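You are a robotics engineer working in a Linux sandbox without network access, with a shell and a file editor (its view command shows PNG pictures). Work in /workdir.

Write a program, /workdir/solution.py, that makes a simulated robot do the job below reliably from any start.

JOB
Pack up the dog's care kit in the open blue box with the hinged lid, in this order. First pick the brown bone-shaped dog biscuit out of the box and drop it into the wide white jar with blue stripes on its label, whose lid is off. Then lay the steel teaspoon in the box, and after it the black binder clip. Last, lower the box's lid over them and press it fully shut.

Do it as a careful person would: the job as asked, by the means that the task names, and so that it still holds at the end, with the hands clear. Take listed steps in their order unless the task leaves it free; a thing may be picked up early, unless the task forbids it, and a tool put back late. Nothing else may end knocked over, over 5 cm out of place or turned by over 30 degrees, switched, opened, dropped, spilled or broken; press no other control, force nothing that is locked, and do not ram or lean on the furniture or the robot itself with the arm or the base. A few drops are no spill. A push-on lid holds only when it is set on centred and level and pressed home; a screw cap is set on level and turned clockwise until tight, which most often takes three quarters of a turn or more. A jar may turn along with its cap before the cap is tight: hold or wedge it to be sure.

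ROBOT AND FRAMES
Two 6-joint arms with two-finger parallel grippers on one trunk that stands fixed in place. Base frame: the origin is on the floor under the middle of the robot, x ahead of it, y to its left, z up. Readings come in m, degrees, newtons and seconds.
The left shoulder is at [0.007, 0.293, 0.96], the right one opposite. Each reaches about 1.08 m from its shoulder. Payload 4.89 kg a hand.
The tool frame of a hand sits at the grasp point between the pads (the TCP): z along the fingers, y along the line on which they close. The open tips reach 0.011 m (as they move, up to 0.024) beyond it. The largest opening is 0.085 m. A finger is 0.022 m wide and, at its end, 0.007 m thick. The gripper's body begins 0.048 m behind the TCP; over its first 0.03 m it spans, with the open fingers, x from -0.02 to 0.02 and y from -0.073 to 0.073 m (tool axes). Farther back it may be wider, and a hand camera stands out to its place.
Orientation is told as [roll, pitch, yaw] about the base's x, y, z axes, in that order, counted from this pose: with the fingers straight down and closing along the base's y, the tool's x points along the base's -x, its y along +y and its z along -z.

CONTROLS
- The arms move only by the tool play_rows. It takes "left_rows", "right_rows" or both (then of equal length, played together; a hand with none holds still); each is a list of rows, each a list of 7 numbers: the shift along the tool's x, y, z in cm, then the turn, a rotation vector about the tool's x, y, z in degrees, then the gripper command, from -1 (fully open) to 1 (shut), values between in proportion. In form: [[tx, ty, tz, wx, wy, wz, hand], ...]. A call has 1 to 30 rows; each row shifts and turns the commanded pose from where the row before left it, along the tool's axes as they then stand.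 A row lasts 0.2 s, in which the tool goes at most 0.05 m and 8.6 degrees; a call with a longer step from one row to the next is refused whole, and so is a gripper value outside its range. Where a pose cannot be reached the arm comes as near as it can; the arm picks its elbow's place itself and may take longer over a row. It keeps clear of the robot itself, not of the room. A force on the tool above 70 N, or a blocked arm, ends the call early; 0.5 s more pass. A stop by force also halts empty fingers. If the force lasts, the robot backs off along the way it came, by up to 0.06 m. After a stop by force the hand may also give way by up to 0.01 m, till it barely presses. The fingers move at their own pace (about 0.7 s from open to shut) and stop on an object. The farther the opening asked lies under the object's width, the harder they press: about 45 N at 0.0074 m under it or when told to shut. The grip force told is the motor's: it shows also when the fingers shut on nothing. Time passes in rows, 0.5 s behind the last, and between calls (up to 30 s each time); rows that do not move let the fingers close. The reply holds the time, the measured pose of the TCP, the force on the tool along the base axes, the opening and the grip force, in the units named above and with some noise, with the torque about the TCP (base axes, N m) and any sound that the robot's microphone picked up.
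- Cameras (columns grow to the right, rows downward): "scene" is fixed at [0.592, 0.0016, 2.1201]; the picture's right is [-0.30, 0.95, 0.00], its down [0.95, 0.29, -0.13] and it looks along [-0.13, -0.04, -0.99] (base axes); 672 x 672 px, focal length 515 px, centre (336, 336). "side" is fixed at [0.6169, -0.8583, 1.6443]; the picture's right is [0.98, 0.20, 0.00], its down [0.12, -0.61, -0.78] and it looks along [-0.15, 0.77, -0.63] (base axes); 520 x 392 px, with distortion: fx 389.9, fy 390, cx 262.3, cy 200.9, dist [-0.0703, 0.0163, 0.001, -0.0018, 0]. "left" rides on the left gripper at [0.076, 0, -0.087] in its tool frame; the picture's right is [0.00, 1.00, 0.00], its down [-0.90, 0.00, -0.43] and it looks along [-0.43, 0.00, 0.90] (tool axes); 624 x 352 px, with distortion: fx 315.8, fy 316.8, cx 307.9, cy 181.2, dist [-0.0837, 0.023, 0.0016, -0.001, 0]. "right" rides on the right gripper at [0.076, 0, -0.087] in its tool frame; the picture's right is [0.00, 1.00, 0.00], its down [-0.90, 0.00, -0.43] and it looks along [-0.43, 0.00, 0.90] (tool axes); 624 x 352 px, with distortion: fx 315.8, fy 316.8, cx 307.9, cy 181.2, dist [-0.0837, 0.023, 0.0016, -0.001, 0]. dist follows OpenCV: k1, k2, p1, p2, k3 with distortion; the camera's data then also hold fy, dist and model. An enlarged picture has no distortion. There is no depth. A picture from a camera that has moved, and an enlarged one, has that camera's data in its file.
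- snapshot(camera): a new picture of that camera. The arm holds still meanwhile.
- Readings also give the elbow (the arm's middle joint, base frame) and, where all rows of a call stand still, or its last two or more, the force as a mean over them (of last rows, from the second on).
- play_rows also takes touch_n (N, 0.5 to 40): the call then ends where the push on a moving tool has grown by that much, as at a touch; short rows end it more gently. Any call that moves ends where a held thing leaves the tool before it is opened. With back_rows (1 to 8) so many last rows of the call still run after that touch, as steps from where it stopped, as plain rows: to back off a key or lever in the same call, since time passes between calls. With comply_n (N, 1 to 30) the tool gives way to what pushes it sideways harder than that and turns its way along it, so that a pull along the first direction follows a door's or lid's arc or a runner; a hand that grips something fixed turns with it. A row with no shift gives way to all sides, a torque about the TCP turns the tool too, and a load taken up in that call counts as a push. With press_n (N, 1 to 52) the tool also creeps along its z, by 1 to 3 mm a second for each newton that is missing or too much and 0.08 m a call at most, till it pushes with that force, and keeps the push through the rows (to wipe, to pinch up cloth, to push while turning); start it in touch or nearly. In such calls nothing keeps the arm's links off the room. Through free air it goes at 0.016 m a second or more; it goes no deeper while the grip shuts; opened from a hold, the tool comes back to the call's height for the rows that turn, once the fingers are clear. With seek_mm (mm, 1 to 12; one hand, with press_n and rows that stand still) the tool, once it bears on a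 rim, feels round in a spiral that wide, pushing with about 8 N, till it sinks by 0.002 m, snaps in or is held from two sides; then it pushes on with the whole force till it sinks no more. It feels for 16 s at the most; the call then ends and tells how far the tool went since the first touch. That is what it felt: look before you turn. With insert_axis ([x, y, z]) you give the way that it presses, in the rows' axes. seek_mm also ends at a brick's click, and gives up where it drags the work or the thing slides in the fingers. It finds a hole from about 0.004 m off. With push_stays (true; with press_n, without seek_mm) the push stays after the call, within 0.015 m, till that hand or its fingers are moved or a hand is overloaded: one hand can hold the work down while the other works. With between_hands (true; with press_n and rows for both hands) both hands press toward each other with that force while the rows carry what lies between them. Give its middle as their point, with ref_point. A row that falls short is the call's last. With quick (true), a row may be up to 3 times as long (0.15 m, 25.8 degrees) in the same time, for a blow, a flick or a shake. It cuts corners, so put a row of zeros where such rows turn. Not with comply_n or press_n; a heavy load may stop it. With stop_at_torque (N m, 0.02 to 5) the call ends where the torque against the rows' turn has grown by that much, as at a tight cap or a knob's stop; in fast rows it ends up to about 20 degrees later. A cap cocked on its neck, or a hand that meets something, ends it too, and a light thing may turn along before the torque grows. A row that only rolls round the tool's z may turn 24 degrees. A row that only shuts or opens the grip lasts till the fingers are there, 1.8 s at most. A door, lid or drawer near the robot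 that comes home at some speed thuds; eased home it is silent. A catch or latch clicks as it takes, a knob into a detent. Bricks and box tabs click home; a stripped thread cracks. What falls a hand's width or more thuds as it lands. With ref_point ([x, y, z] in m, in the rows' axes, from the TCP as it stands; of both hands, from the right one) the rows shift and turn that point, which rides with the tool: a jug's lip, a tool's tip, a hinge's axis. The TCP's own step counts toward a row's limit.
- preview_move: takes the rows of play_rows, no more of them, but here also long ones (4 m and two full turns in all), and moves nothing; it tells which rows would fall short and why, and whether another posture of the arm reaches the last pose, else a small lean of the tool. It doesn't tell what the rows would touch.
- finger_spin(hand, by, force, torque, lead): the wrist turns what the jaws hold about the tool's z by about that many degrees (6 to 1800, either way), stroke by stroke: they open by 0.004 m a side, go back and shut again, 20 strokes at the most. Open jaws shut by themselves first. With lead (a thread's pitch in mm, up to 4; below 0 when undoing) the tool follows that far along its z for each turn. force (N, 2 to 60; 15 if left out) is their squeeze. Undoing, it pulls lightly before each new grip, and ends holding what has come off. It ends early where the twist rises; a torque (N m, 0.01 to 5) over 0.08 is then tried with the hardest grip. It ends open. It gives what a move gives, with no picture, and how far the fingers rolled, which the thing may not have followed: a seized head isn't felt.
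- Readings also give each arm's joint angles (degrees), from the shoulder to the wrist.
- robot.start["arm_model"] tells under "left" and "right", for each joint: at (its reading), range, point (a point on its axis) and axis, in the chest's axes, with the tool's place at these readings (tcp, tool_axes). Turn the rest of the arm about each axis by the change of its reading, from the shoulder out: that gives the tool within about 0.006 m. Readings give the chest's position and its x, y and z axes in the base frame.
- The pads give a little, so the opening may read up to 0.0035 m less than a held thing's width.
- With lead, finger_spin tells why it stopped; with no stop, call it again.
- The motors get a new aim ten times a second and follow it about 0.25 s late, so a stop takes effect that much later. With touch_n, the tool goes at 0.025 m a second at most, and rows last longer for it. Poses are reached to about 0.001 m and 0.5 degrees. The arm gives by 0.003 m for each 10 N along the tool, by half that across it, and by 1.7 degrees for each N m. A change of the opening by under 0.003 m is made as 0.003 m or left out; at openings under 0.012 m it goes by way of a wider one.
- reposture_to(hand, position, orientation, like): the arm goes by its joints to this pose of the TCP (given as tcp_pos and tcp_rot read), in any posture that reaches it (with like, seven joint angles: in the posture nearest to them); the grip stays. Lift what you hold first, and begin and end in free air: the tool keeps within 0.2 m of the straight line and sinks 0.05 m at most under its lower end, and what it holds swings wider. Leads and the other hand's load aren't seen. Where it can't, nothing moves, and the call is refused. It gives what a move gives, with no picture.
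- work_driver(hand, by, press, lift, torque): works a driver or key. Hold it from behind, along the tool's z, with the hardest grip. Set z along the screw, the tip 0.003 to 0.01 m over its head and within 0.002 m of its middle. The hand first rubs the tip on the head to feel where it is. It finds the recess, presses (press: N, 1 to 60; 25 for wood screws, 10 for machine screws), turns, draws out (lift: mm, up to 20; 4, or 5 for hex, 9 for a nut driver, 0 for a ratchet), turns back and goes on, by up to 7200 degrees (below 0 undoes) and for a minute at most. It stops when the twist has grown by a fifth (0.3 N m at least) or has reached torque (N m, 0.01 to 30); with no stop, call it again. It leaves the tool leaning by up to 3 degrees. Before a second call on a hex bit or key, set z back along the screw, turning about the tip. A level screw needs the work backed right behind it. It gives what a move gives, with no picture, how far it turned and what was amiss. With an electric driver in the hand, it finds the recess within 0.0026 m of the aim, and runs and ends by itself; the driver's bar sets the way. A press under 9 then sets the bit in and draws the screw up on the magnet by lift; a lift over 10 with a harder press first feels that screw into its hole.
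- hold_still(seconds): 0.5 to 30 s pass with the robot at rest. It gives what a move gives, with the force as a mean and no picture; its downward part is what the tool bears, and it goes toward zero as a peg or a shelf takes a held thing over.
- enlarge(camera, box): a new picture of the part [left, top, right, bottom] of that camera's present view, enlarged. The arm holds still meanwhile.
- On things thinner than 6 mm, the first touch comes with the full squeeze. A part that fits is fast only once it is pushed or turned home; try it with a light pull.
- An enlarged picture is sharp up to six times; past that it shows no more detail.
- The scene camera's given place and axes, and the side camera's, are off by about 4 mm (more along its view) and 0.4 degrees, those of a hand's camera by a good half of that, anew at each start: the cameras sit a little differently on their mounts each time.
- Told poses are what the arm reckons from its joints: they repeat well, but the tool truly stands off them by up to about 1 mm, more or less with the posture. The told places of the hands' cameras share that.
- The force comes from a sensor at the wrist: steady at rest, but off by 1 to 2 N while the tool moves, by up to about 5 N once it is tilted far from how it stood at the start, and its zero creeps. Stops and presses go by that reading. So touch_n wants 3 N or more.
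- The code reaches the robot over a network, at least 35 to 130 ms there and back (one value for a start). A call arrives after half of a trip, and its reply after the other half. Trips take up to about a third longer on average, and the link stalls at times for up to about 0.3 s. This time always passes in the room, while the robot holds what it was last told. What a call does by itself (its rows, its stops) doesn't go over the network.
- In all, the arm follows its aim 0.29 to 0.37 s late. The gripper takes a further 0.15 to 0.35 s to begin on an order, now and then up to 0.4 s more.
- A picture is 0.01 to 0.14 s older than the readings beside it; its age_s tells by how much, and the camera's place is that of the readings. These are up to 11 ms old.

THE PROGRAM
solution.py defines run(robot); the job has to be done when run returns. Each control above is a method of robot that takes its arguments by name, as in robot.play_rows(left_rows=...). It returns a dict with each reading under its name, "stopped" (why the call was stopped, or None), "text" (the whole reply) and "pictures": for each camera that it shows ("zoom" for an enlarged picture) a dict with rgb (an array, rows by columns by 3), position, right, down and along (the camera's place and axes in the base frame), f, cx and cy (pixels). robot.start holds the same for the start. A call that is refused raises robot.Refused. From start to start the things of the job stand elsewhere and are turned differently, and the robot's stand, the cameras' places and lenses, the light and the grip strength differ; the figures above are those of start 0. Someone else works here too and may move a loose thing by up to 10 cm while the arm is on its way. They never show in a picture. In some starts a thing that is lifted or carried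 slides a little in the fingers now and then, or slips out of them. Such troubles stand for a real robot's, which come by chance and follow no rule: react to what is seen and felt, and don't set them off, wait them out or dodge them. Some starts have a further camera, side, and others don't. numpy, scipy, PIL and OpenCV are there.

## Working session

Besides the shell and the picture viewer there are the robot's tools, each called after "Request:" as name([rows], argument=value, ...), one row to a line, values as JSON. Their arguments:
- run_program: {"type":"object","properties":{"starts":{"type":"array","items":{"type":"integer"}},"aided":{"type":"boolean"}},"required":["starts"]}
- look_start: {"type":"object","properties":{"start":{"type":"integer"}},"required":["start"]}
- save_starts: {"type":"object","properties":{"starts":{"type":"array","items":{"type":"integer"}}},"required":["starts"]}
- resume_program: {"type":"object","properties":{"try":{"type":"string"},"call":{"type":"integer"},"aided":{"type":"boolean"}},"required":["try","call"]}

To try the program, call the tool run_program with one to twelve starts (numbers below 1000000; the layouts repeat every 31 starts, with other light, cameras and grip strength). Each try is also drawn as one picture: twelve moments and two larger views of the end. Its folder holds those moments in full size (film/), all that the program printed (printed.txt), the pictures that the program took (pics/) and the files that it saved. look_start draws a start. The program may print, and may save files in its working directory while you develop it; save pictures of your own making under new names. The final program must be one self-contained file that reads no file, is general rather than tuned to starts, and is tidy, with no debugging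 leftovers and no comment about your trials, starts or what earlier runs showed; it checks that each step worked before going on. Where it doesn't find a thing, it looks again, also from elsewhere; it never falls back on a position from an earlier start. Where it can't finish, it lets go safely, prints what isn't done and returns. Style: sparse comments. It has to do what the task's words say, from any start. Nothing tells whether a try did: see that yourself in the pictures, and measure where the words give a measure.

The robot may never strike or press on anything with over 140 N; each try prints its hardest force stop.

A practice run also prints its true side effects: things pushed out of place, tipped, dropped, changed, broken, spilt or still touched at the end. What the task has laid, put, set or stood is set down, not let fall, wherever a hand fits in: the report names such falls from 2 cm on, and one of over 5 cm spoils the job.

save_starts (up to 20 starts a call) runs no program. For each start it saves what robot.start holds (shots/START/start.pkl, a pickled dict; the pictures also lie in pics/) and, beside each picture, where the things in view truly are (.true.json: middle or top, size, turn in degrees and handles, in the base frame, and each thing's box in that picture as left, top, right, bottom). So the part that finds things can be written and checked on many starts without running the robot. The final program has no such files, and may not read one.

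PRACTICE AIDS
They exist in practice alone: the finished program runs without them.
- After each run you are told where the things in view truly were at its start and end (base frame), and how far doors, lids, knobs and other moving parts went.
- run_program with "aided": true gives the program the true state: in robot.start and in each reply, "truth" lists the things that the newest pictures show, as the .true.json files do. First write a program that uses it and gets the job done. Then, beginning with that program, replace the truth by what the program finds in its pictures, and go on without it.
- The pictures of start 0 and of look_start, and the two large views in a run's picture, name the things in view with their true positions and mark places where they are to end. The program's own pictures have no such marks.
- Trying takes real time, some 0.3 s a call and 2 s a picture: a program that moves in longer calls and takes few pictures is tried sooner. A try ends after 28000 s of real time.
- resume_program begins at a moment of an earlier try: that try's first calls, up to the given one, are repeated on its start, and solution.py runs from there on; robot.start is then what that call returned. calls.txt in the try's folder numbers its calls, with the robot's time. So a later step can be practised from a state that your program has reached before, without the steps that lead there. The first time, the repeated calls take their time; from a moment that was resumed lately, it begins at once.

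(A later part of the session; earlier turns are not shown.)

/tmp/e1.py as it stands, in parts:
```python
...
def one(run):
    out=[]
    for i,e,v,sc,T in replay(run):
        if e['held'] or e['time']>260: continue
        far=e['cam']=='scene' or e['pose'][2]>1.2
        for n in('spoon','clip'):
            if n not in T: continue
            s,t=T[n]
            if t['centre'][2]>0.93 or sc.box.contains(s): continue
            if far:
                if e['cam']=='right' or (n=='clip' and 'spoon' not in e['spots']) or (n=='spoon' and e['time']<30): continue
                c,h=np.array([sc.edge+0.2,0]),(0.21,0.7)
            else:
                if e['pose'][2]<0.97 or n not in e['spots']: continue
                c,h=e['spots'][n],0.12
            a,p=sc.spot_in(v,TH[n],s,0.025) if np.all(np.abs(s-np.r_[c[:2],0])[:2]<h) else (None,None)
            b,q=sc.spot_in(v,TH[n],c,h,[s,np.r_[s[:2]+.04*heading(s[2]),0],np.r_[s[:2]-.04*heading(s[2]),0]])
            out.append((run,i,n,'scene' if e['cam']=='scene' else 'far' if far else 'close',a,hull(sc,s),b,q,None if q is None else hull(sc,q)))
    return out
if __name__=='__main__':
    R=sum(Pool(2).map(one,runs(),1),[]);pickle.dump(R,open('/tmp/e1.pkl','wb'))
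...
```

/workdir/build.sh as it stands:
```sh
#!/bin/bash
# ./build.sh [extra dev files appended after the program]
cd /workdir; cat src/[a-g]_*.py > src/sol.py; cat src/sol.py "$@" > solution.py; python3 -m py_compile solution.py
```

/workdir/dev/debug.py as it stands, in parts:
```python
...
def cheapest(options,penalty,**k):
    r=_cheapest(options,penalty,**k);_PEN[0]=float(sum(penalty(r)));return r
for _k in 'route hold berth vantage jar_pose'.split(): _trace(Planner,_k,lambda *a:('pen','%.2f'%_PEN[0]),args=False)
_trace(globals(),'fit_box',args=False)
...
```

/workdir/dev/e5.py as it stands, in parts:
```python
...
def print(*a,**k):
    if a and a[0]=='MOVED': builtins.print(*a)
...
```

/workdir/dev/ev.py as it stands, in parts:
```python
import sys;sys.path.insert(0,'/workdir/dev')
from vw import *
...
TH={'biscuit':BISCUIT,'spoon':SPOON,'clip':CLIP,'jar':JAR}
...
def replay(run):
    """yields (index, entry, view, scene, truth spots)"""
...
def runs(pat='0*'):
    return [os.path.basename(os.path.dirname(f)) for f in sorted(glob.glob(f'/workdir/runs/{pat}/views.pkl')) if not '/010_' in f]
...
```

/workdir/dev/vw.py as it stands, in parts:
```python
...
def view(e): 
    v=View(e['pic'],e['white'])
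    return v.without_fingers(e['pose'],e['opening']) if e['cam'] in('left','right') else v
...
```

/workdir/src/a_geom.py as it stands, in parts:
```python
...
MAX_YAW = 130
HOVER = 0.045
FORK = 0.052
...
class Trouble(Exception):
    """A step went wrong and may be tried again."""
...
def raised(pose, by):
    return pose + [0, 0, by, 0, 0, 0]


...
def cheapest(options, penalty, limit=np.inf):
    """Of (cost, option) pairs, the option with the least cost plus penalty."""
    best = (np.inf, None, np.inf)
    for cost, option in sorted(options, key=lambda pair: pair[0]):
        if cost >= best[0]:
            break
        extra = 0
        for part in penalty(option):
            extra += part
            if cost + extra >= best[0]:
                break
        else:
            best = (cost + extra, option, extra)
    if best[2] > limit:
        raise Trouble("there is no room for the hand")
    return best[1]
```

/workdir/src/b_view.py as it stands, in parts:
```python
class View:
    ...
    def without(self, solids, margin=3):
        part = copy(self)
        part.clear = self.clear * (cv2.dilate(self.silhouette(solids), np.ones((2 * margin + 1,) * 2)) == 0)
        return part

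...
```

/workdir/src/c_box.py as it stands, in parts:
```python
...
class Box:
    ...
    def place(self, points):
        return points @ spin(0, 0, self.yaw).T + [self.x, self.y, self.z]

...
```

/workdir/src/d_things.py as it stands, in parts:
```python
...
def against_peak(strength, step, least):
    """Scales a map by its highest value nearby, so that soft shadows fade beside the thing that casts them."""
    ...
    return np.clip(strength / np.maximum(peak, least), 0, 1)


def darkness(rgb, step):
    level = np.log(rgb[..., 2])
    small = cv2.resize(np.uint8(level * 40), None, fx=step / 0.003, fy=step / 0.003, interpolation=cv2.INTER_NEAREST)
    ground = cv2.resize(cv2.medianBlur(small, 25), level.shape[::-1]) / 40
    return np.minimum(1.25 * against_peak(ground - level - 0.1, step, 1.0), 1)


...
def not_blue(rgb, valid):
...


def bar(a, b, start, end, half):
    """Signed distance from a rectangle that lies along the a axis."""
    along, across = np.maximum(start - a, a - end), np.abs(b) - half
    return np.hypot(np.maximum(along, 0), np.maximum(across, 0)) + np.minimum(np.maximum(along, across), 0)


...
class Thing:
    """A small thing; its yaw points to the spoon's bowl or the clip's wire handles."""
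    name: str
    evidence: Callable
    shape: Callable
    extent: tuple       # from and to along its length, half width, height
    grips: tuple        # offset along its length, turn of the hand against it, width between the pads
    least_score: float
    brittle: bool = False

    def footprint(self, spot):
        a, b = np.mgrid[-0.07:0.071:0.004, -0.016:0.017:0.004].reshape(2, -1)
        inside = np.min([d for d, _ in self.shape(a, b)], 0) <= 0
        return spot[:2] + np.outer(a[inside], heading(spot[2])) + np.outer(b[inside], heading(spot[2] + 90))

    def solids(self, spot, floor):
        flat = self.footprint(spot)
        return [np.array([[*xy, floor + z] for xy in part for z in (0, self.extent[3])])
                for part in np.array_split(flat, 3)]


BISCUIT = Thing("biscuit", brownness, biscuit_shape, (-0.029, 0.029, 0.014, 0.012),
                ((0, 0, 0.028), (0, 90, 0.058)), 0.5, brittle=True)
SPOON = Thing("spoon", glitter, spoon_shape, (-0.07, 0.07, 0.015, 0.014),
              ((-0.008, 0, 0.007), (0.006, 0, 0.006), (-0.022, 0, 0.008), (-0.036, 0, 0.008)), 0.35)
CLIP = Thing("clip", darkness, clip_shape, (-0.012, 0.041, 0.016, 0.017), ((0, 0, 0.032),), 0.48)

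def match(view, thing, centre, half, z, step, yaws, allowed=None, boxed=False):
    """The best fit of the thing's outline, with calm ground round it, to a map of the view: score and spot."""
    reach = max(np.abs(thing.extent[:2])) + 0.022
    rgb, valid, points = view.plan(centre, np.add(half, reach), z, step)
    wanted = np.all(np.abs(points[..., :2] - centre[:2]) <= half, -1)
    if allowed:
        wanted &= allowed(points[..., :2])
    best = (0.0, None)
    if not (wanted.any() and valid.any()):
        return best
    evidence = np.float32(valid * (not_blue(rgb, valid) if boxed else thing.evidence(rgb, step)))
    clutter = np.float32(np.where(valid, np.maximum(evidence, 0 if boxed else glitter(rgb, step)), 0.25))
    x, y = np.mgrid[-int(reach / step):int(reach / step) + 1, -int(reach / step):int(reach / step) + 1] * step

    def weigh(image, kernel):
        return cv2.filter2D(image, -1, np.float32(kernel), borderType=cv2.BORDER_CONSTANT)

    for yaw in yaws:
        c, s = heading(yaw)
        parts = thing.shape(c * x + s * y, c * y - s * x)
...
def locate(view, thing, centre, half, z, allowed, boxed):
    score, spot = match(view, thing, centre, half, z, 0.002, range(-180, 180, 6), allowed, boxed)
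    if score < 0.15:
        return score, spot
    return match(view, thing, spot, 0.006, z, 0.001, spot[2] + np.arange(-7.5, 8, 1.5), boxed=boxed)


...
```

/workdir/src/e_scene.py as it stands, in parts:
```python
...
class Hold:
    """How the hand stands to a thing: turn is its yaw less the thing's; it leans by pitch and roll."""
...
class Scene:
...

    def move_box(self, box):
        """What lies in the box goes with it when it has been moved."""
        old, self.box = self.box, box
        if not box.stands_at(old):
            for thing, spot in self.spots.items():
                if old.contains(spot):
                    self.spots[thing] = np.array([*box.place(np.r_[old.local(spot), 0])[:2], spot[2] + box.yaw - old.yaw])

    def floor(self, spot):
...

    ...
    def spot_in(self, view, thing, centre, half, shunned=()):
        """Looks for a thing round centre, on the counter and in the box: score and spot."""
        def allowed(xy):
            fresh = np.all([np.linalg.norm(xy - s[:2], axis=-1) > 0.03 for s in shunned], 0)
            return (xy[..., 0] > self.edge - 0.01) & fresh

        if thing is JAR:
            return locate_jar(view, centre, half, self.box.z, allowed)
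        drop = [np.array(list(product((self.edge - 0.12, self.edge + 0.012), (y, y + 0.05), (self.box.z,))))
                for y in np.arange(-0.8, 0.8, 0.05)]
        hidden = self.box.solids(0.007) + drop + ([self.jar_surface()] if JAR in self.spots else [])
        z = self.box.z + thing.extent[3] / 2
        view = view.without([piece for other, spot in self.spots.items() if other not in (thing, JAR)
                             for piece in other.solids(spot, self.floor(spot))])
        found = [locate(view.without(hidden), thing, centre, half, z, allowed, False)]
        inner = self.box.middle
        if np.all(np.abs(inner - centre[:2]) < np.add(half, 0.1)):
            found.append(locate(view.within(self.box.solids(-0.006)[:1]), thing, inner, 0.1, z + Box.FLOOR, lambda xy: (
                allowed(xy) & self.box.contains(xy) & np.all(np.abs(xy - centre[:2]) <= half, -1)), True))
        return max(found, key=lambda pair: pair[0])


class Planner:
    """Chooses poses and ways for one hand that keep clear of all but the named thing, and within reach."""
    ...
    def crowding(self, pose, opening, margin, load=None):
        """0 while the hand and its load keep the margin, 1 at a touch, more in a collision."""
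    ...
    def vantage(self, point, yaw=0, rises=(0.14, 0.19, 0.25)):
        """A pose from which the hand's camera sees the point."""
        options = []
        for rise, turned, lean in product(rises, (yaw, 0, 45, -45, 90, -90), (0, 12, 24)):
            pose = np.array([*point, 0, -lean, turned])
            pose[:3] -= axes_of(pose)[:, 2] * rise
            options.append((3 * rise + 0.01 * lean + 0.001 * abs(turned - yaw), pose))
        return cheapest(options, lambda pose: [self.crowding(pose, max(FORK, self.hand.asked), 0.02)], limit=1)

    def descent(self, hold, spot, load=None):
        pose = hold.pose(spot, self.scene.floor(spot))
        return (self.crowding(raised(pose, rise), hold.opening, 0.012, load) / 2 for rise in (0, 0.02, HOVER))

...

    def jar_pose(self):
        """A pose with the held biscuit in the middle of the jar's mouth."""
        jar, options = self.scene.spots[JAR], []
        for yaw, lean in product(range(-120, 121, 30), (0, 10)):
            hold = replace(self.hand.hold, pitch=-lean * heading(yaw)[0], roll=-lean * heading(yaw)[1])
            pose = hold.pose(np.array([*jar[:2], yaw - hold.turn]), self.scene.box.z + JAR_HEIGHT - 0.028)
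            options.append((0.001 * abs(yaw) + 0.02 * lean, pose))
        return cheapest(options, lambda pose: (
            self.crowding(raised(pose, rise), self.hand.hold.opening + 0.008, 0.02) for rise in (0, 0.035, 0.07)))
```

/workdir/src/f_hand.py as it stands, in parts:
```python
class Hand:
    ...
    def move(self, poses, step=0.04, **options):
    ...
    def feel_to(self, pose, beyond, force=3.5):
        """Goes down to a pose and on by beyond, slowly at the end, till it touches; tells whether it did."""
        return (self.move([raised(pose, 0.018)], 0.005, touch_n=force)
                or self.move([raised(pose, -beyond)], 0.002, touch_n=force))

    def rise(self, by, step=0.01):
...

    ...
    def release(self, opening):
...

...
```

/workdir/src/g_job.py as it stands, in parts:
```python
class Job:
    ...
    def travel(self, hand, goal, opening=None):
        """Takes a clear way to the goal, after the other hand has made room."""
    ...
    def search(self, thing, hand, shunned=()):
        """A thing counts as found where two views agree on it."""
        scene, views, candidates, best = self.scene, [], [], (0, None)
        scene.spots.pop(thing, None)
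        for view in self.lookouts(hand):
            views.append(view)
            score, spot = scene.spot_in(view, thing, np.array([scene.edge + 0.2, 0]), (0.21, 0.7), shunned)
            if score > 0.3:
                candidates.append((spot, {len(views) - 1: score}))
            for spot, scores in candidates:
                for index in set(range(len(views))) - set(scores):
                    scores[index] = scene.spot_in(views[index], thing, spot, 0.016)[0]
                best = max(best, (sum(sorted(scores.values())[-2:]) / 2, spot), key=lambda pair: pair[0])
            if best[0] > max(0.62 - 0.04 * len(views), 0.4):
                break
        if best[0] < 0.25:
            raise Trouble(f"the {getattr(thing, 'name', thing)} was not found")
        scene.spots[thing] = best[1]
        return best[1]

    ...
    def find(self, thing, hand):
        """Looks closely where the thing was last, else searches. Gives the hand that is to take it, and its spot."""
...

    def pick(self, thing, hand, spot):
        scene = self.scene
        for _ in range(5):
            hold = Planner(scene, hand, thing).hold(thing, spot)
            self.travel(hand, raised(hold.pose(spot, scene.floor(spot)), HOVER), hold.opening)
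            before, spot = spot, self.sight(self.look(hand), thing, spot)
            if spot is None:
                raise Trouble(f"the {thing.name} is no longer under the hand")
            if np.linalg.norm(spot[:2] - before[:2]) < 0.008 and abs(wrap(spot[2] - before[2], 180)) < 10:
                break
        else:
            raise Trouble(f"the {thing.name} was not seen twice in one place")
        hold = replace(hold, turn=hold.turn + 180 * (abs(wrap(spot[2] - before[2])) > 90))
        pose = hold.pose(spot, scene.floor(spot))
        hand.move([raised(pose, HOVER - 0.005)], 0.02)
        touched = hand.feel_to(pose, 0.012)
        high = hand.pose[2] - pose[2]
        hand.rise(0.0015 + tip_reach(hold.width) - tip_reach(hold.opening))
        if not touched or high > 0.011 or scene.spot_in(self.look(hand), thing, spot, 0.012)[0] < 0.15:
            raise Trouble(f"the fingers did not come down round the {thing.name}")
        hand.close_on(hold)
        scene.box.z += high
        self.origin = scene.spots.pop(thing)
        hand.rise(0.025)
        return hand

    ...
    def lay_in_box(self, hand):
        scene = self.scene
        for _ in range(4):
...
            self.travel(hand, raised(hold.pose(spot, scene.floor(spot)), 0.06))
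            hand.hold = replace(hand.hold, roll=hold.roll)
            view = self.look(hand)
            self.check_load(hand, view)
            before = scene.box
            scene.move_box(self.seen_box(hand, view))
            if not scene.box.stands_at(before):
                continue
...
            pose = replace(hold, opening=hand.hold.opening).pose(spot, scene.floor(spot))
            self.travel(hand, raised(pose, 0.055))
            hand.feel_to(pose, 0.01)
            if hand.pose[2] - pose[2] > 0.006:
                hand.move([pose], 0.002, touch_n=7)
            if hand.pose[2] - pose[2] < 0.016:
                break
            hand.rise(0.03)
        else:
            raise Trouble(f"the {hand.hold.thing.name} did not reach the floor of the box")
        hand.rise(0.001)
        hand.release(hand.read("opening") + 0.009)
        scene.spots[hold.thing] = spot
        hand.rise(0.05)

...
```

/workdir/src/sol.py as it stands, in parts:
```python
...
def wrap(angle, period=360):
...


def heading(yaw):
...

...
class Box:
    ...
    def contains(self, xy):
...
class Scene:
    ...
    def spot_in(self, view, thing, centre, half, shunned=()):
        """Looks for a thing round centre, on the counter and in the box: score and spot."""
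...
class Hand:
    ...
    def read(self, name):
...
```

View /tmp/m.png

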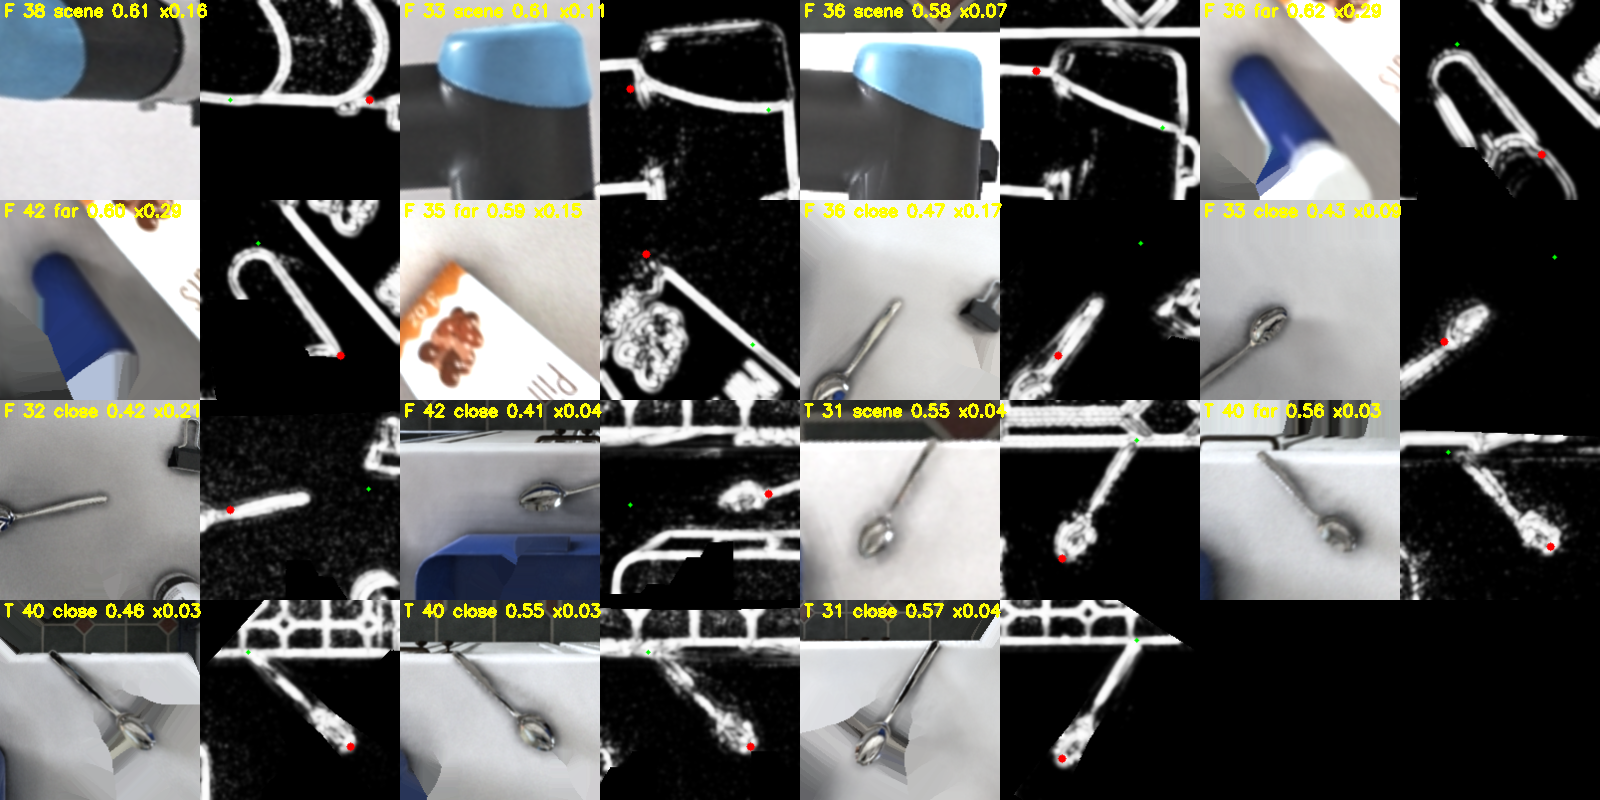

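```bash
cd /workdir; python3 - <<'E'
def sub(f,a,b):
    s=open(f).read(); assert s.count(a)==1,(f,a,s.count(a)); open(f,'w').write(s.replace(a,b))
D='src/d_things.py'
s=open(D).read()
i=s.index('def darkness(');k=s.index('def bar(')
s=s[:i]+'''def against_ground(level, step):
    """A map less its median round each point, so that wide things and their edges vanish."""
    return level - cv2.medianBlur(np.uint8(level * 40), int(0.0375 / step) * 2 + 1) / np.float32(40)


def darkness(rgb, step):
    return np.minimum(1.25 * against_peak(-against_ground(np.log(rgb[..., 2]), step) - 0.1, step, 1.0), 1)


def detail(level, step):
    band = np.abs(ndimage.gaussian_filter(level, 0.0006 / step) - ndimage.gaussian_filter(level, 0.0018 / step))
    strength = ndimage.gaussian_filter(np.maximum(band - 0.006, 0), 0.0015 / step)
    return np.tanh(3 * against_peak(strength, step, 0.05))


def glitter(rgb, step):
    return detail(against_ground(np.log(rgb.mean(2) + 16), step), step)


def unlike_counter(rgb, valid, step):
    level = np.log(rgb.mean(2) + 16)
    odd = np.maximum(np.ptp(np.log(rgb + 16), axis=2) - 0.25, np.abs(level - np.median(level[valid])) - 0.6)
    return np.maximum(np.clip(odd / 0.2, 0, 1), detail(level, step))


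def unlike_box(rgb, valid, step):
    blueness = (rgb[..., 2] - rgb[..., 0]) / (rgb[..., 2] + rgb[..., 0])
    grey = 1.3 - 1.6 * blueness / max(np.median(blueness[valid]), 0.2)
    dark = -against_ground(np.log(rgb[..., 2]), step) / 0.5 - 0.6
    return np.clip(np.maximum(grey, dark), 0, 1)


'''+s[k:]
open(D,'w').write(s)
sub(D,'''(not_blue(rgb, valid) if boxed else thing.evidence(rgb, step)))
    clutter = np.float32(np.where(valid, np.maximum(evidence, 0 if boxed else glitter(rgb, step)), 0.25))''','''(unlike_box(rgb, valid, step) if boxed else thing.evidence(rgb, step)))
    clutter = np.float32(np.where(valid, np.maximum(evidence, 0 if boxed else unlike_counter(rgb, valid, step)), 0.25))''')
E
./build.sh dev/debug.py; python3 - <<'E'
s=open('/tmp/e1.py').read()
s=s.replace("[s,np.r_[s[:2]+.04*heading(s[2]),0],np.r_[s[:2]-.04*heading(s[2]),0]]","[np.r_[s[:2]+k*heading(s[2]),0] for k in np.arange(-.12,.121,.02)]")
open('/tmp/e1.py','w').write(s)
E
time python3 /tmp/e1.py; cat > /tmp/e3.py <<'E'
import sys;sys.path.insert(0,'/workdir/dev')
from ev import *
def one(run):
    out=[]
    for i,e,v,sc,T in replay(run):
        if e['held'] or e['cam']=='scene' or e['pose'][2]>1.1 or e['pose'][2]<0.97 or not sc.box.contains(e['pose']) or sc.box.angle<45 or sc.box.x<0.5: continue
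        for n in('biscuit','spoon','clip'):
            if n not in T: continue
            s,t=T[n]
            inb=sc.box.contains(s) and t['centre'][2]<0.93
            if not inb and n=='biscuit' : continue
            sc.spots={TH[k]:T[k][0] for k in T if k in('spoon','clip','biscuit') and sc.box.contains(T[k][0]) and not(k=='clip' and n=='spoon')}
            a,p=sc.spot_in(v,TH[n],sc.box.middle,0.1)
            out.append((run,i,n,inb,a,None if p is None else np.linalg.norm((p-s)[:2]),None if p is None else wrap(p[2]-s[2],180 if n=='biscuit' else 360)))
    return out
if __name__=='__main__':
    R=sum(Pool(2).map(one,runs(),1),[])
    for n in('biscuit','spoon','clip'):
        r=sorted([x for x in R if x[2]==n and x[3]],key=lambda x:x[4])
        print(n,len(r),'true',' '.join('%s:%d %.2f'%(x[0][-2:],x[1],x[4]) for x in r[:8]),'median %.2f'%r[len(r)//2][4])
        print('  err',' '.join('%s:%d %.0fmm %.0f'%(x[0][-2:],x[1],x[5]*1000,x[6]) for x in sorted(r,key=lambda x:-x[5])[:6]))
        print('  false',' '.join('%s:%d %.2f'%(x[0][-2:],x[1],x[4]) for x in sorted([x for x in R if x[2]==n and not x[3]],key=lambda x:-x[4])[:6]))
E
python3 /tmp/e3.py
```

```text
spoon scene true 0.54/9 0.55/2 0.59/19 0.60/9 0.69/1 0.74/3 0.77/2 0.77/2 0.78/2 | hull [1, 1, 2, 2, 2, 2, 2, 2, 3, 9, 9, 19]
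   false 0.52/19 0.50/19 0.50/19 0.49/19 0.44/13 0.41/0 0.40/0 0.39/3 0.39/3 0.37/0 0.36/0 0.35/0
spoon far true 0.54/2 0.59/9 0.63/19 0.64/9 0.66/1 0.68/2 0.70/2 0.71/2 0.71/1 | hull [1, 1, 2, 2, 2, 2, 2, 2, 3, 9, 9, 19]
   false 0.53/12 0.52/16 0.50/16 0.50/16 0.49/15 0.47/19 0.47/16 0.45/17 0.45/17 0.45/12 0.41/13 0.39/0
spoon close true 0.46/2 0.54/2 0.57/9 0.58/2 0.60/0 0.64/2 0.65/2 0.65/1 0.65/9 | hull [0, 1, 1, 2, 2, 2, 2, 2, 3, 9]
   false 0.41/0 0.41/0 0.40/0 0.39/0 0.38/0 0.37/0 0.37/0 0.37/0 0.36/0 0.36/0 0.35/0 0.35/0 0.33/0 0.33/0
clip scene true 0.77/5 0.78/4 0.78/5 0.81/3 0.81/4 0.86/3 0.87/5 0.89/5 0.89/5 | hull [3, 3, 4, 4, 4, 5, 5, 5, 5, 5, 5]
   false 0.51/13 0.48/11 0.46/6 0.42/19 0.40/19 0.37/19 0.37/6 0.36/4 0.35/19 0.35/19 0.34/3
clip far true 0.41/5 0.74/5 0.75/3 0.79/5 0.81/4 0.81/4 0.84/5 0.85/3 0.85/5 | hull [3, 3, 4, 4, 4, 5, 5, 5, 5, 5, 5]
   false 0.50/19 0.50/19 0.49/19 0.49/19 0.48/19 0.48/19 0.46/19 0.46/19 0.42/19 0.42/19 0.41/19
clip close true 0.56/0 0.68/0 0.72/3 0.77/3 0.78/4 0.78/5 0.79/5 0.79/4 0.79/4 | hull [0, 3, 3, 4, 4, 4, 4, 5, 5]
   false 0.36/19 0.36/19 0.32/19 0.30/19 0.28/19 0.23/19 0.23/19 0.16/19 0.15/19 0.14/19 0.13/19 0.10/0 0.09/19 0.06/0
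biscuit 48 true 37:5 0.40 43:5 0.42 39:13 0.57 43:16 0.60 43:13 0.62 43:19 0.63 39:7 0.64 39:16 0.68 median 0.76
  err 37:5 40mm -69 37:6 6mm 2 37:7 5mm 0 41:5 5mm 2 41:4 5mm 0 37:4 4mm -2
  false 
spoon 44 true 33:19 0.62 41:25 0.71 40:30 0.71 40:36 0.73 40:34 0.73 40:38 0.73 40:28 0.73 40:32 0.73 median 0.77
  err 41:29 6mm 1 38:29 5mm 1 37:31 4mm 2 37:27 4mm 2 34:16 3mm -2 33:32 3mm -0
  false 32:32 0.31 39:20 0.23 39:18 0.23 32:19 0.22 39:16 0.22 39:15 0.20
clip 33 true 32:30 0.69 32:28 0.71 34:31 0.72 31:25 0.73 34:27 0.74 31:29 0.74 36:29 0.75 38:29 0.76 median 0.78
  err 38:29 5mm -178 35:29 5mm 2 37:31 5mm 0 42:25 5mm 0 38:25 4mm 2 37:27 4mm 0
  false 39:20 0.44 39:18 0.42 39:19 0.41 39:21 0.40 37:5 0.34 32:32 0.29
real	2m27.729s
user	4m41.378s
sys	0m4.367s
```

```bash
cd /workdir; grep -h ' hold > ' runs/01[34]_start{31,33,34,35,36,38,40,41,42}/log.txt 2>/dev/null | cut -d' ' -f4- | sed -E 's/ t[0-9]+//' | sort | uniq -c | sort -rn; python3 - <<'E'
def sub(f,a,b):
    s=open(f).read(); assert s.count(a)==1,(f,a,s.count(a)); open(f,'w').write(s.replace(a,b))
A,B,C,D,Es,F,G=['src/'+x for x in 'a_geom.py b_view.py c_box.py d_things.py e_scene.py f_hand.py g_job.py'.split()]
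sub(A,'''    if best[2] > limit:
        raise Trouble("there is no room for the hand")
    return best[1]
''','''    return best[1] if best[2] <= limit else None
''')
sub(A,'''the option with the least cost plus penalty."""''','''the option with the least cost plus penalty; None if none is within the limit."""''')
s=open(A).read()
i=s.index('    best = (np.inf, None, np.inf)')
s=s[:i]+'''    least, best = np.inf, None
    for cost, option in sorted(options, key=lambda pair: pair[0]):
        if cost >= least:
            break
        extra = 0
        for part in penalty(option):
            extra += part
            if cost + extra >= least or extra > limit:
                break
        else:
            least, best = cost + extra, option
    return best
'''
open(A,'w').write(s)
sub(D,"grips: tuple        # offset along its length, turn of the hand against it, width between the pads","grips: tuple        # offset along its length, width between the pads")
sub(D,'''(-0.029, 0.029, 0.014, 0.012),
                ((0, 0, 0.028), (0, 90, 0.058)), 0.5, brittle=True)''','''(-0.029, 0.029, 0.014, 0.012), ((0, 0.028),), 0.5, brittle=True)''')
sub(D,"((-0.008, 0, 0.007), (0.006, 0, 0.006), (-0.022, 0, 0.008), (-0.036, 0, 0.008)), 0.35)","((-0.008, 0.007), (0.006, 0.006), (-0.022, 0.008), (-0.036, 0.008)), 0.42)")
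sub(D,"((0, 0, 0.032),), 0.48)","((0, 0.032),), 0.48)")
sub(D,'''    if allowed:
        wanted &= allowed(points[..., :2])
''','''    if allowed:
        wanted = wanted * allowed(points[..., :2])
''')
sub(D,"np.arange(-7.5, 8, 1.5), boxed=boxed)","np.arange(-7.5, 8, 1.5), allowed, boxed)")
sub(Es,'''        found = [locate(view.without(hidden), thing, centre, half, z, allowed, False)]''','''        found = [locate(view.without(hidden), thing, centre, half, z,
                        lambda xy: allowed(xy) * np.where(self.seen_low(xy), 1, 0.75), False)]''')
sub(Es,'''    def move_box(self''','''    def seen_low(self, xy):
        """Whether nothing tall can stand at these places."""
        index = np.moveaxis((xy - self.cells[0, 0, 0, :2]) / 0.01, -1, 0)
        return ndimage.map_coordinates(self.empty[..., :10].any(2), index, order=0, mode="nearest")

    def move_box(self''')
s=open(Es).read()
i=s.index('    def descent(');k=s.index('    def jar_pose(')
s=s[:i]+'''    def descent(self, hold, spot, load=None, above=0.0):
        pose = hold.pose(spot, self.scene.floor(spot) + above)
        return (self.crowding(raised(pose, rise), hold.opening, 0.012, load) / 2 for rise in (0, 0.02, HOVER))

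    def rate(self, hold, spot):
        """A cost for leaning and for turning the hand far."""
        yaw = wrap(spot[2] + hold.turn)
        cost = 0.004 * (abs(hold.pitch) + abs(hold.roll)) + 0.0005 * abs(yaw - self.hand.pose[5])
        return cost if abs(yaw) <= MAX_YAW else np.inf

    def hold(self, thing, spot):
        """The plainest hold for which the hand fits in, if any."""
        options = []
        for (rank, (offset, width)), turn, slack, pitch in product(
                enumerate(thing.grips), (0, 180), (0.017, 0.011), (0, 8, -8, 16, -16)):
            hold = Hold(thing, offset, turn, width, width + slack, pitch)
            options.append((0.04 * rank + 0.1 * (slack < 0.017) + self.rate(hold, spot), hold))
        return cheapest(options, lambda hold: self.descent(hold, spot), limit=0.2)

    def drag(self, thing, spot):
        """The poses from and to which the shut tips, set on a hemmed-in thing, slide it to where it can be taken."""
        box, (offset, width), height = self.scene.box, thing.grips[0], thing.extent[3]
        hold = Hold(thing, offset, 180 * (abs(wrap(spot[2])) > 90), width, width + 0.025)
        goals = [(far, spot + [*far * heading(way), 0]) for far in (0.02, 0.035, 0.05) for way in range(0, 360, 30)]
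        goal = cheapest([(far, goal) for far, goal in goals if box.contains(goal) == box.contains(spot)
                         and goal[0] > min(spot[0], self.scene.edge + 0.06)],
                        lambda goal: self.descent(hold, goal, hold), limit=0.5)
        presses = [Hold(thing, offset, turn, 0, 0, *lean) for turn in range(0, 360, 90)
                   for lean in product((0, 12, -12), repeat=2)]
        press = cheapest([(self.rate(press, spot), press) for press in presses],
                         lambda press: self.descent(press, spot, above=height), limit=0.5)
        if goal is None or press is None:
            raise Trouble(f"there is no room for the hand at the {thing.name}")
        return [press.pose(place, self.scene.floor(spot) + height) for place in (spot, goal)]

    def berth(self):
        """A free spot in the box for the held thing, toward the front so that room is left."""
        box, hold, options = self.scene.box, self.hand.hold, []
        middle = sum(hold.thing.extent[:2]) / 2
        for x, y, yaw in product(np.arange(-0.03, 0.031, 0.006), (0, 0.02, -0.02, 0.04, -0.04),
                                 box.yaw + np.arange(0, 360, 90)):
            spot = np.array([*box.place(np.array([x, y, 0]))[:2] - middle * heading(yaw), yaw])
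            if box.contains(hold.thing.footprint(spot)).all():
                options.append((5 * abs(x + 0.03) + 3 * abs(y) + self.rate(hold, spot), spot))
        opened = replace(hold, opening=hold.width + 0.009)
        return cheapest(options, lambda spot: self.descent(opened, spot, opened))

'''+s[k:]
s=s.replace('''        return cheapest(options, lambda pose: [self.crowding(pose, max(FORK, self.hand.asked), 0.02)], limit=1)
''','''        pose = cheapest(options, lambda pose: [self.crowding(pose, max(FORK, self.hand.asked), 0.02)], limit=1)
        if pose is None:
            raise Trouble("there is no room for the hand to look")
        return pose
''')
open(Es,'w').write(s)
sub(F,"-beyond)], 0.002, touch_n=force)","-beyond)], 0.0012, touch_n=force)")
sub(F,"[raised(pose, 0.018)], 0.005","[raised(pose, 0.02)], 0.005")
sub(G,"if best[0] < 0.25:","if best[0] < 0.35:")
sub(G,'''    def pick(self, thing, hand, spot):
        scene = self.scene
        for _ in range(5):
            hold = Planner(scene, hand, thing).hold(thing, spot)
''','''    def drag(self, thing, hand):
        """Slides a thing away from what hems it in."""
        hand, spot = self.find(thing, hand)
        start, end = Planner(self.scene, hand, thing).drag(thing, spot)
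        self.travel(hand, raised(start, HOVER), 0)
        if hand.feel_to(start, 0.009, 3):
            hand.move([hand.pose + end - start], 0.003, press_n=3)
        hand.rise(HOVER)

    def pick(self, thing, hand, spot):
        scene = self.scene
        for _ in range(6):
            hold = Planner(scene, hand, thing).hold(thing, spot)
            if hold is None:
                self.drag(thing, hand)
                hand, spot = self.find(thing, hand)
                continue
''')
sub(G,'''raise Trouble(f"the {thing.name} was not seen twice in one place")''','''raise Trouble(f"the {thing.name} was not seen lying still and free")''')
sub(G,'''            spot, hold = Planner(scene, hand).berth()
            self.travel(hand, raised(hold.pose(spot, scene.floor(spot)), 0.06))
            hand.hold = replace(hand.hold, roll=hold.roll)
''','''            spot = Planner(scene, hand).berth()
            self.travel(hand, raised(hand.hold.pose(spot, scene.floor(spot)), 0.06))
''')
sub(G,'''            spot, hold = Planner(scene, hand).berth()
            pose = replace(hold, opening=hand.hold.opening).pose(spot, scene.floor(spot))
''','''            spot = Planner(scene, hand).berth()
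            pose = hand.hold.pose(spot, scene.floor(spot))
''')
sub(G,'''        hand.release(hand.read("opening") + 0.009)
        scene.spots[hold.thing] = spot
''','''        scene.spots[hand.hold.thing] = spot
        hand.release(hand.hold.width + 0.009)
''')
s=open('dev/debug.py').read()
s=s.replace("_PEN[0]=float(sum(penalty(r)))","_PEN[0]=-1 if r is None else float(sum(penalty(r)))").replace("'route hold berth vantage jar_pose'","'route hold berth vantage jar_pose drag'")
open('dev/debug.py','w').write(s)
E
./build.sh dev/debug.py; sed -n 1,22p runs/014_start39/calls.txt | tr '\n' ';'; echo; sed -n 1,22p runs/014_start43/calls.txt | tr '\n' ';'
```

```text
     14 Hold(off 0.000 op 0.049 p0 r0) pen 0.00
      9 Hold(off 0.000 op 0.045 p0 r0) pen 0.00
      9 Hold(off -0.008 op 0.024 p0 r0) pen 0.00
      2 Hold(off 0.000 op 0.049 p-12 r0) pen 0.00
      1 Hold(off 0.000 op 0.049 p24 r14) pen 0.08
      1 Hold(off -0.008 op 0.024 p-12 r0) pen 0.02
1 1.7 s play_rows;2 1.8 s snapshot;3 3.7 s play_rows;4 3.8 s snapshot;5 5.2 s snapshot;6 6.2 s snapshot;7 8.3 s play_rows;8 11.4 s play_rows;9 11.5 s snapshot;10 13.7 s play_rows;11 14.8 s play_rows;12 14.9 s snapshot;13 16.8 s play_rows;14 16.8 s snapshot;15 20.7 s play_rows;16 22.0 s play_rows;17 22.1 s snapshot;18 23.7 s play_rows;19 25.4 s play_rows;20 28.2 s play_rows;21 29.1 s play_rows;22 29.1 s snapshot;
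1 2.1 s play_rows;2 2.2 s snapshot;3 3.5 s play_rows;4 3.6 s snapshot;5 5.1 s snapshot;6 6.2 s snapshot;7 8.5 s play_rows;8 12.3 s play_rows;9 12.4 s snapshot;10 15.2 s play_rows;11 16.3 s play_rows;12 16.4 s snapshot;13 18.3 s play_rows;14 19.6 s play_rows;15 19.7 s snapshot;16 22.2 s play_rows;17 23.5 s play_rows;18 23.6 s snapshot;19 25.2 s play_rows;20 26.9 s play_rows;21 30.3 s play_rows;22 31.2 s play_rows;
```

```bash
cd /workdir; ls; wc -l src/*.py; cat src/a_geom.py src/b_view.py
```

```text
__pycache__
build.sh
dev
pics
runs
shots
solution.py
src
start0
   125 src/a_geom.py
    87 src/b_view.py
   115 src/c_box.py
   154 src/d_things.py
   217 src/e_scene.py
    88 src/f_hand.py
   365 src/g_job.py
  1151 src/sol.py
  2302 total
"""Packs the dog's care kit: biscuit into the jar, spoon and clip into the box, lid shut.

Lengths are in metres and angles in degrees. A spot is (x, y, yaw) on a level surface. A hand pose is
(x, y, z, lean about x, lean about y, yaw), with the fingers straight down at zero lean.
"""
from copy import copy
from dataclasses import dataclass, replace
from itertools import dropwhile, product
from typing import Callable

import cv2
import numpy as np
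from scipy import ndimage
from scipy.optimize import minimize
from scipy.spatial import cKDTree
from scipy.spatial.transform import Rotation

DOWN = np.diag([-1.0, 1.0, -1.0])
SIDES = {"left": 1, "right": -1}
FULL_OPENING = 0.085
MAX_YAW = 130
HOVER = 0.045
FORK = 0.052
ATTEMPTS = 6


class Trouble(Exception):
    """A step went wrong and may be tried again."""


class Slip(Trouble):
    def __init__(self, thing, spot):
        super().__init__(f"the {thing.name} slipped out of the fingers")
        self.thing, self.spot = thing, spot


def wrap(angle, period=360):
    return (angle + period / 2) % period - period / 2


def heading(yaw):
    return np.array([np.cos(np.radians(yaw)), np.sin(np.radians(yaw))])


def spin(*vector):
    return Rotation.from_rotvec(vector, degrees=True).as_matrix()


def axes_of(pose):
    return spin(pose[3], pose[4], 0) @ spin(0, 0, pose[5]) @ DOWN


def pose_of(position, axes):
    along = axes[:, 2]
    pivot = np.cross([0, 0, -1], along)
    lean = pivot / np.sinc(np.arccos(np.clip(-along[2], -1, 1)) / np.pi) * 180 / np.pi
    level = spin(*lean).T @ axes @ DOWN
    return np.array([*position, lean[0], lean[1], np.degrees(np.arctan2(level[1, 0], level[0, 0]))])


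def raised(pose, by):
    return pose + [0, 0, by, 0, 0, 0]


def tip_reach(opening):
    """How far the finger tips stand beyond the TCP; they swing on an arc."""
    return np.sqrt(0.0575 ** 2 - (opening / 2 - 0.0057) ** 2) - 0.033


def finger_blocks(opening):
    """The fingers as blocks in the tool frame: x from, x to, half width in y, z from, z to."""
    tip, pad = tip_reach(opening), opening / 2
    return [(-0.011, 0.011, pad + 0.007, tip - 0.012, tip),
            (-0.011, 0.011, pad + 0.013, tip - 0.031, tip - 0.012),
            (-0.014, 0.014, pad + 0.019, tip - 0.042, tip - 0.031),
            (-0.020, 0.020, pad + 0.031, tip - 0.062, tip - 0.042),
            (-0.020, 0.020, 0.063 + 0.12 * opening, -0.078, tip - 0.062)]


WRIST_BLOCKS = [(-0.066, 0.094, 0.025, -0.13, -0.078), (-0.04, 0.04, 0.04, -0.14, -0.07),
                (-0.048, 0.048, 0.048, -0.3, -0.14)]


def block_gap(points, blocks):
    """The least signed distance between any of the points and any of the blocks."""
    x0, x1, half, z0, z1 = np.float32(blocks).T[..., None]
    x, y, z = np.float32(points).T
    beyond = np.array([np.maximum(x0 - x, x - x1), np.abs(y) - half, np.maximum(z0 - z, z - z1)])
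    gaps = np.sqrt(np.sum(np.maximum(beyond, 0) ** 2, 0)) + np.minimum(beyond.max(0), 0)
    return gaps.min(initial=1.0)


def spare_reach(side, pose):
    """How much farther the upper arm and forearm could stretch with the tool in this pose."""
    along = axes_of(pose)[:, 2]
    wrist = pose[:3] - 0.242 * along - [0.06, 0.42 * SIDES[side], 0.96]
    bearing = np.arctan2(wrist[1], wrist[0]) + SIDES[side] * np.arcsin(0.127 / max(np.hypot(*wrist[:2]), 0.127))
    normal = np.array([np.sin(bearing), -np.cos(bearing), 0])
    link = np.cross(normal, along)
    return 0.812 - np.linalg.norm(wrist - 0.127 * SIDES[side] * normal - 0.1 * link / np.linalg.norm(link))


def along_way(poses, step, turn=8):
    """Poses on the straight legs between the given ones, no farther apart than step and turn."""
    result = []
    for a, b in zip(poses, poses[1:]):
        count = max(np.linalg.norm(b[:3] - a[:3]) / step, np.linalg.norm(b[3:] - a[3:]) / turn)
        result += list(np.linspace(a, b, int(np.ceil(count)) + 1)[1:])
    return result


def cheapest(options, penalty, limit=np.inf):
    """Of (cost, option) pairs, the option with the least cost plus penalty; None if none is within the limit."""
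    least, best = np.inf, None
    for cost, option in sorted(options, key=lambda pair: pair[0]):
        if cost >= least:
            break
        extra = 0
        for part in penalty(option):
            extra += part
            if cost + extra >= least or extra > limit:
                break
        else:
            least, best = cost + extra, option
    return best


class View:
    """A picture with its camera, balanced so that the counter is grey."""

    def __init__(self, picture, white=None):
        rgb = np.asarray(picture["rgb"], np.float32) + 4
        if white is None:
            white = np.median((rgb / rgb.mean(2, keepdims=True)).reshape(-1, 3), 0)
        self.white, self.rgb = white, rgb / white
        self.origin = np.array(picture["position"])
        self.axes = np.array([picture["right"], picture["down"], picture["along"]])
        self.focal = np.array([picture["f"], picture.get("fy", picture["f"])])
        self.centre = np.array([picture["cx"], picture["cy"]]) - 0.5
        self.lens = picture.get("dist", np.zeros(5))
        self.clear = np.ones(rgb.shape[:2], np.float32)

    def project(self, points):
        local = (points - self.origin) @ self.axes.T
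        depth = np.maximum(local[..., 2], 0.01)
        x, y = local[..., 0] / depth, local[..., 1] / depth
        k1, k2, p1, p2, k3 = self.lens
        r = np.minimum(x * x + y * y, 2.5)
        gain = 1 + r * (k1 + r * (k2 + r * k3))
        x, y = np.clip(x, -9, 9), np.clip(y, -9, 9)
        bent = np.stack([x * gain + 2 * p1 * x * y + p2 * (r + 2 * x * x),
                         y * gain + 2 * p2 * x * y + p1 * (r + 2 * y * y)], -1)
        return (bent * self.focal + self.centre).astype(np.float32)

    def ray(self, pixel):
        direction = np.array([*(pixel - self.centre) / self.focal, 1]) @ self.axes
        return direction / np.linalg.norm(direction)

    def sample(self, image, points):
        return cv2.remap(image, self.project(points), None, cv2.INTER_LINEAR)

    def silhouette(self, solids):
        mask = np.zeros(self.clear.shape, np.uint8)
        for points in solids:
            cv2.fillConvexPoly(mask, np.int32(cv2.convexHull(self.project(points)) * 16), 255, cv2.LINE_AA, 4)
        return mask / np.float32(255)

    def without(self, solids, margin=3):
        part = copy(self)
        part.clear = self.clear * (cv2.dilate(self.silhouette(solids), np.ones((2 * margin + 1,) * 2)) == 0)
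        return part

    def within(self, solids):
        part = copy(self)
        part.clear = self.clear * self.silhouette(solids)
        return part

    def without_fingers(self, pose, opening):
        corners = [np.array(list(product((x0, x1), (side * opening / 2, side * y), (z0, z1))))
                   for x0, x1, y, z0, z1 in finger_blocks(opening) for side in (1, -1)]
        return self.without([c @ axes_of(pose).T + pose[:3] for c in corners], 5)

    def without_hand(self, pose, opening):
        corners = [np.array(list(product((x0, x1), (-y, y), (z0, z1))))
                   for x0, x1, y, z0, z1 in finger_blocks(opening) + WRIST_BLOCKS]
        return self.without([c @ axes_of(pose).T + pose[:3] for c in corners], 5)

    def plan(self, centre, half, z, step):
        """The picture as a map of the plane at height z: colours, where they are valid, and the points."""
        xs, ys = (c + np.arange(-h, h + step / 2, step) for c, h in zip(centre, np.broadcast_to(half, 2)))
        points = np.stack(np.broadcast_arrays(xs[:, None], ys[None], z), -1)
        pixel = np.linalg.norm(self.origin - [*centre[:2], z]) / self.focal[0]
        rgb = cv2.GaussianBlur(self.rgb, (0, 0), max(0.5, 0.4 * step / pixel))
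        valid = self.sample(self.clear, points) > 0.99
        nearest = ndimage.distance_transform_edt(~valid, return_distances=False, return_indices=True)
        return np.maximum(self.sample(rgb, points)[tuple(nearest)], 1), valid, points

    def blue(self):
        red, green, blue = cv2.split(cv2.GaussianBlur(self.rgb, (0, 0), 0.7))
        return ((blue - red) / (blue + red) > 0.24) & (blue > 1.25 * green)

    def bare(self):
        """Where the picture shows wide, plain, grey ground."""
        colour = cv2.GaussianBlur(np.log(self.rgb + 12), (0, 0), 1.3)
        level = colour.mean(2)
        slope = np.gradient(level)
        sharp = np.hypot(*(s - cv2.GaussianBlur(s, (0, 0), 3) for s in slope))
        plain = (sharp < 0.009) & (np.hypot(*slope) < 0.04) & (np.ptp(colour, axis=2) < 0.25) & (self.clear > 0)
        plain &= level > np.percentile(level[plain], 75) - 0.9 if plain.any() else False
        patches, _ = ndimage.label(ndimage.binary_erosion(plain, iterations=3, border_value=1))
        wide = np.bincount(patches.ravel()) > 0.03 * patches.size
        return np.float32(ndimage.binary_dilation(wide[patches] & (patches > 0), iterations=3))
```

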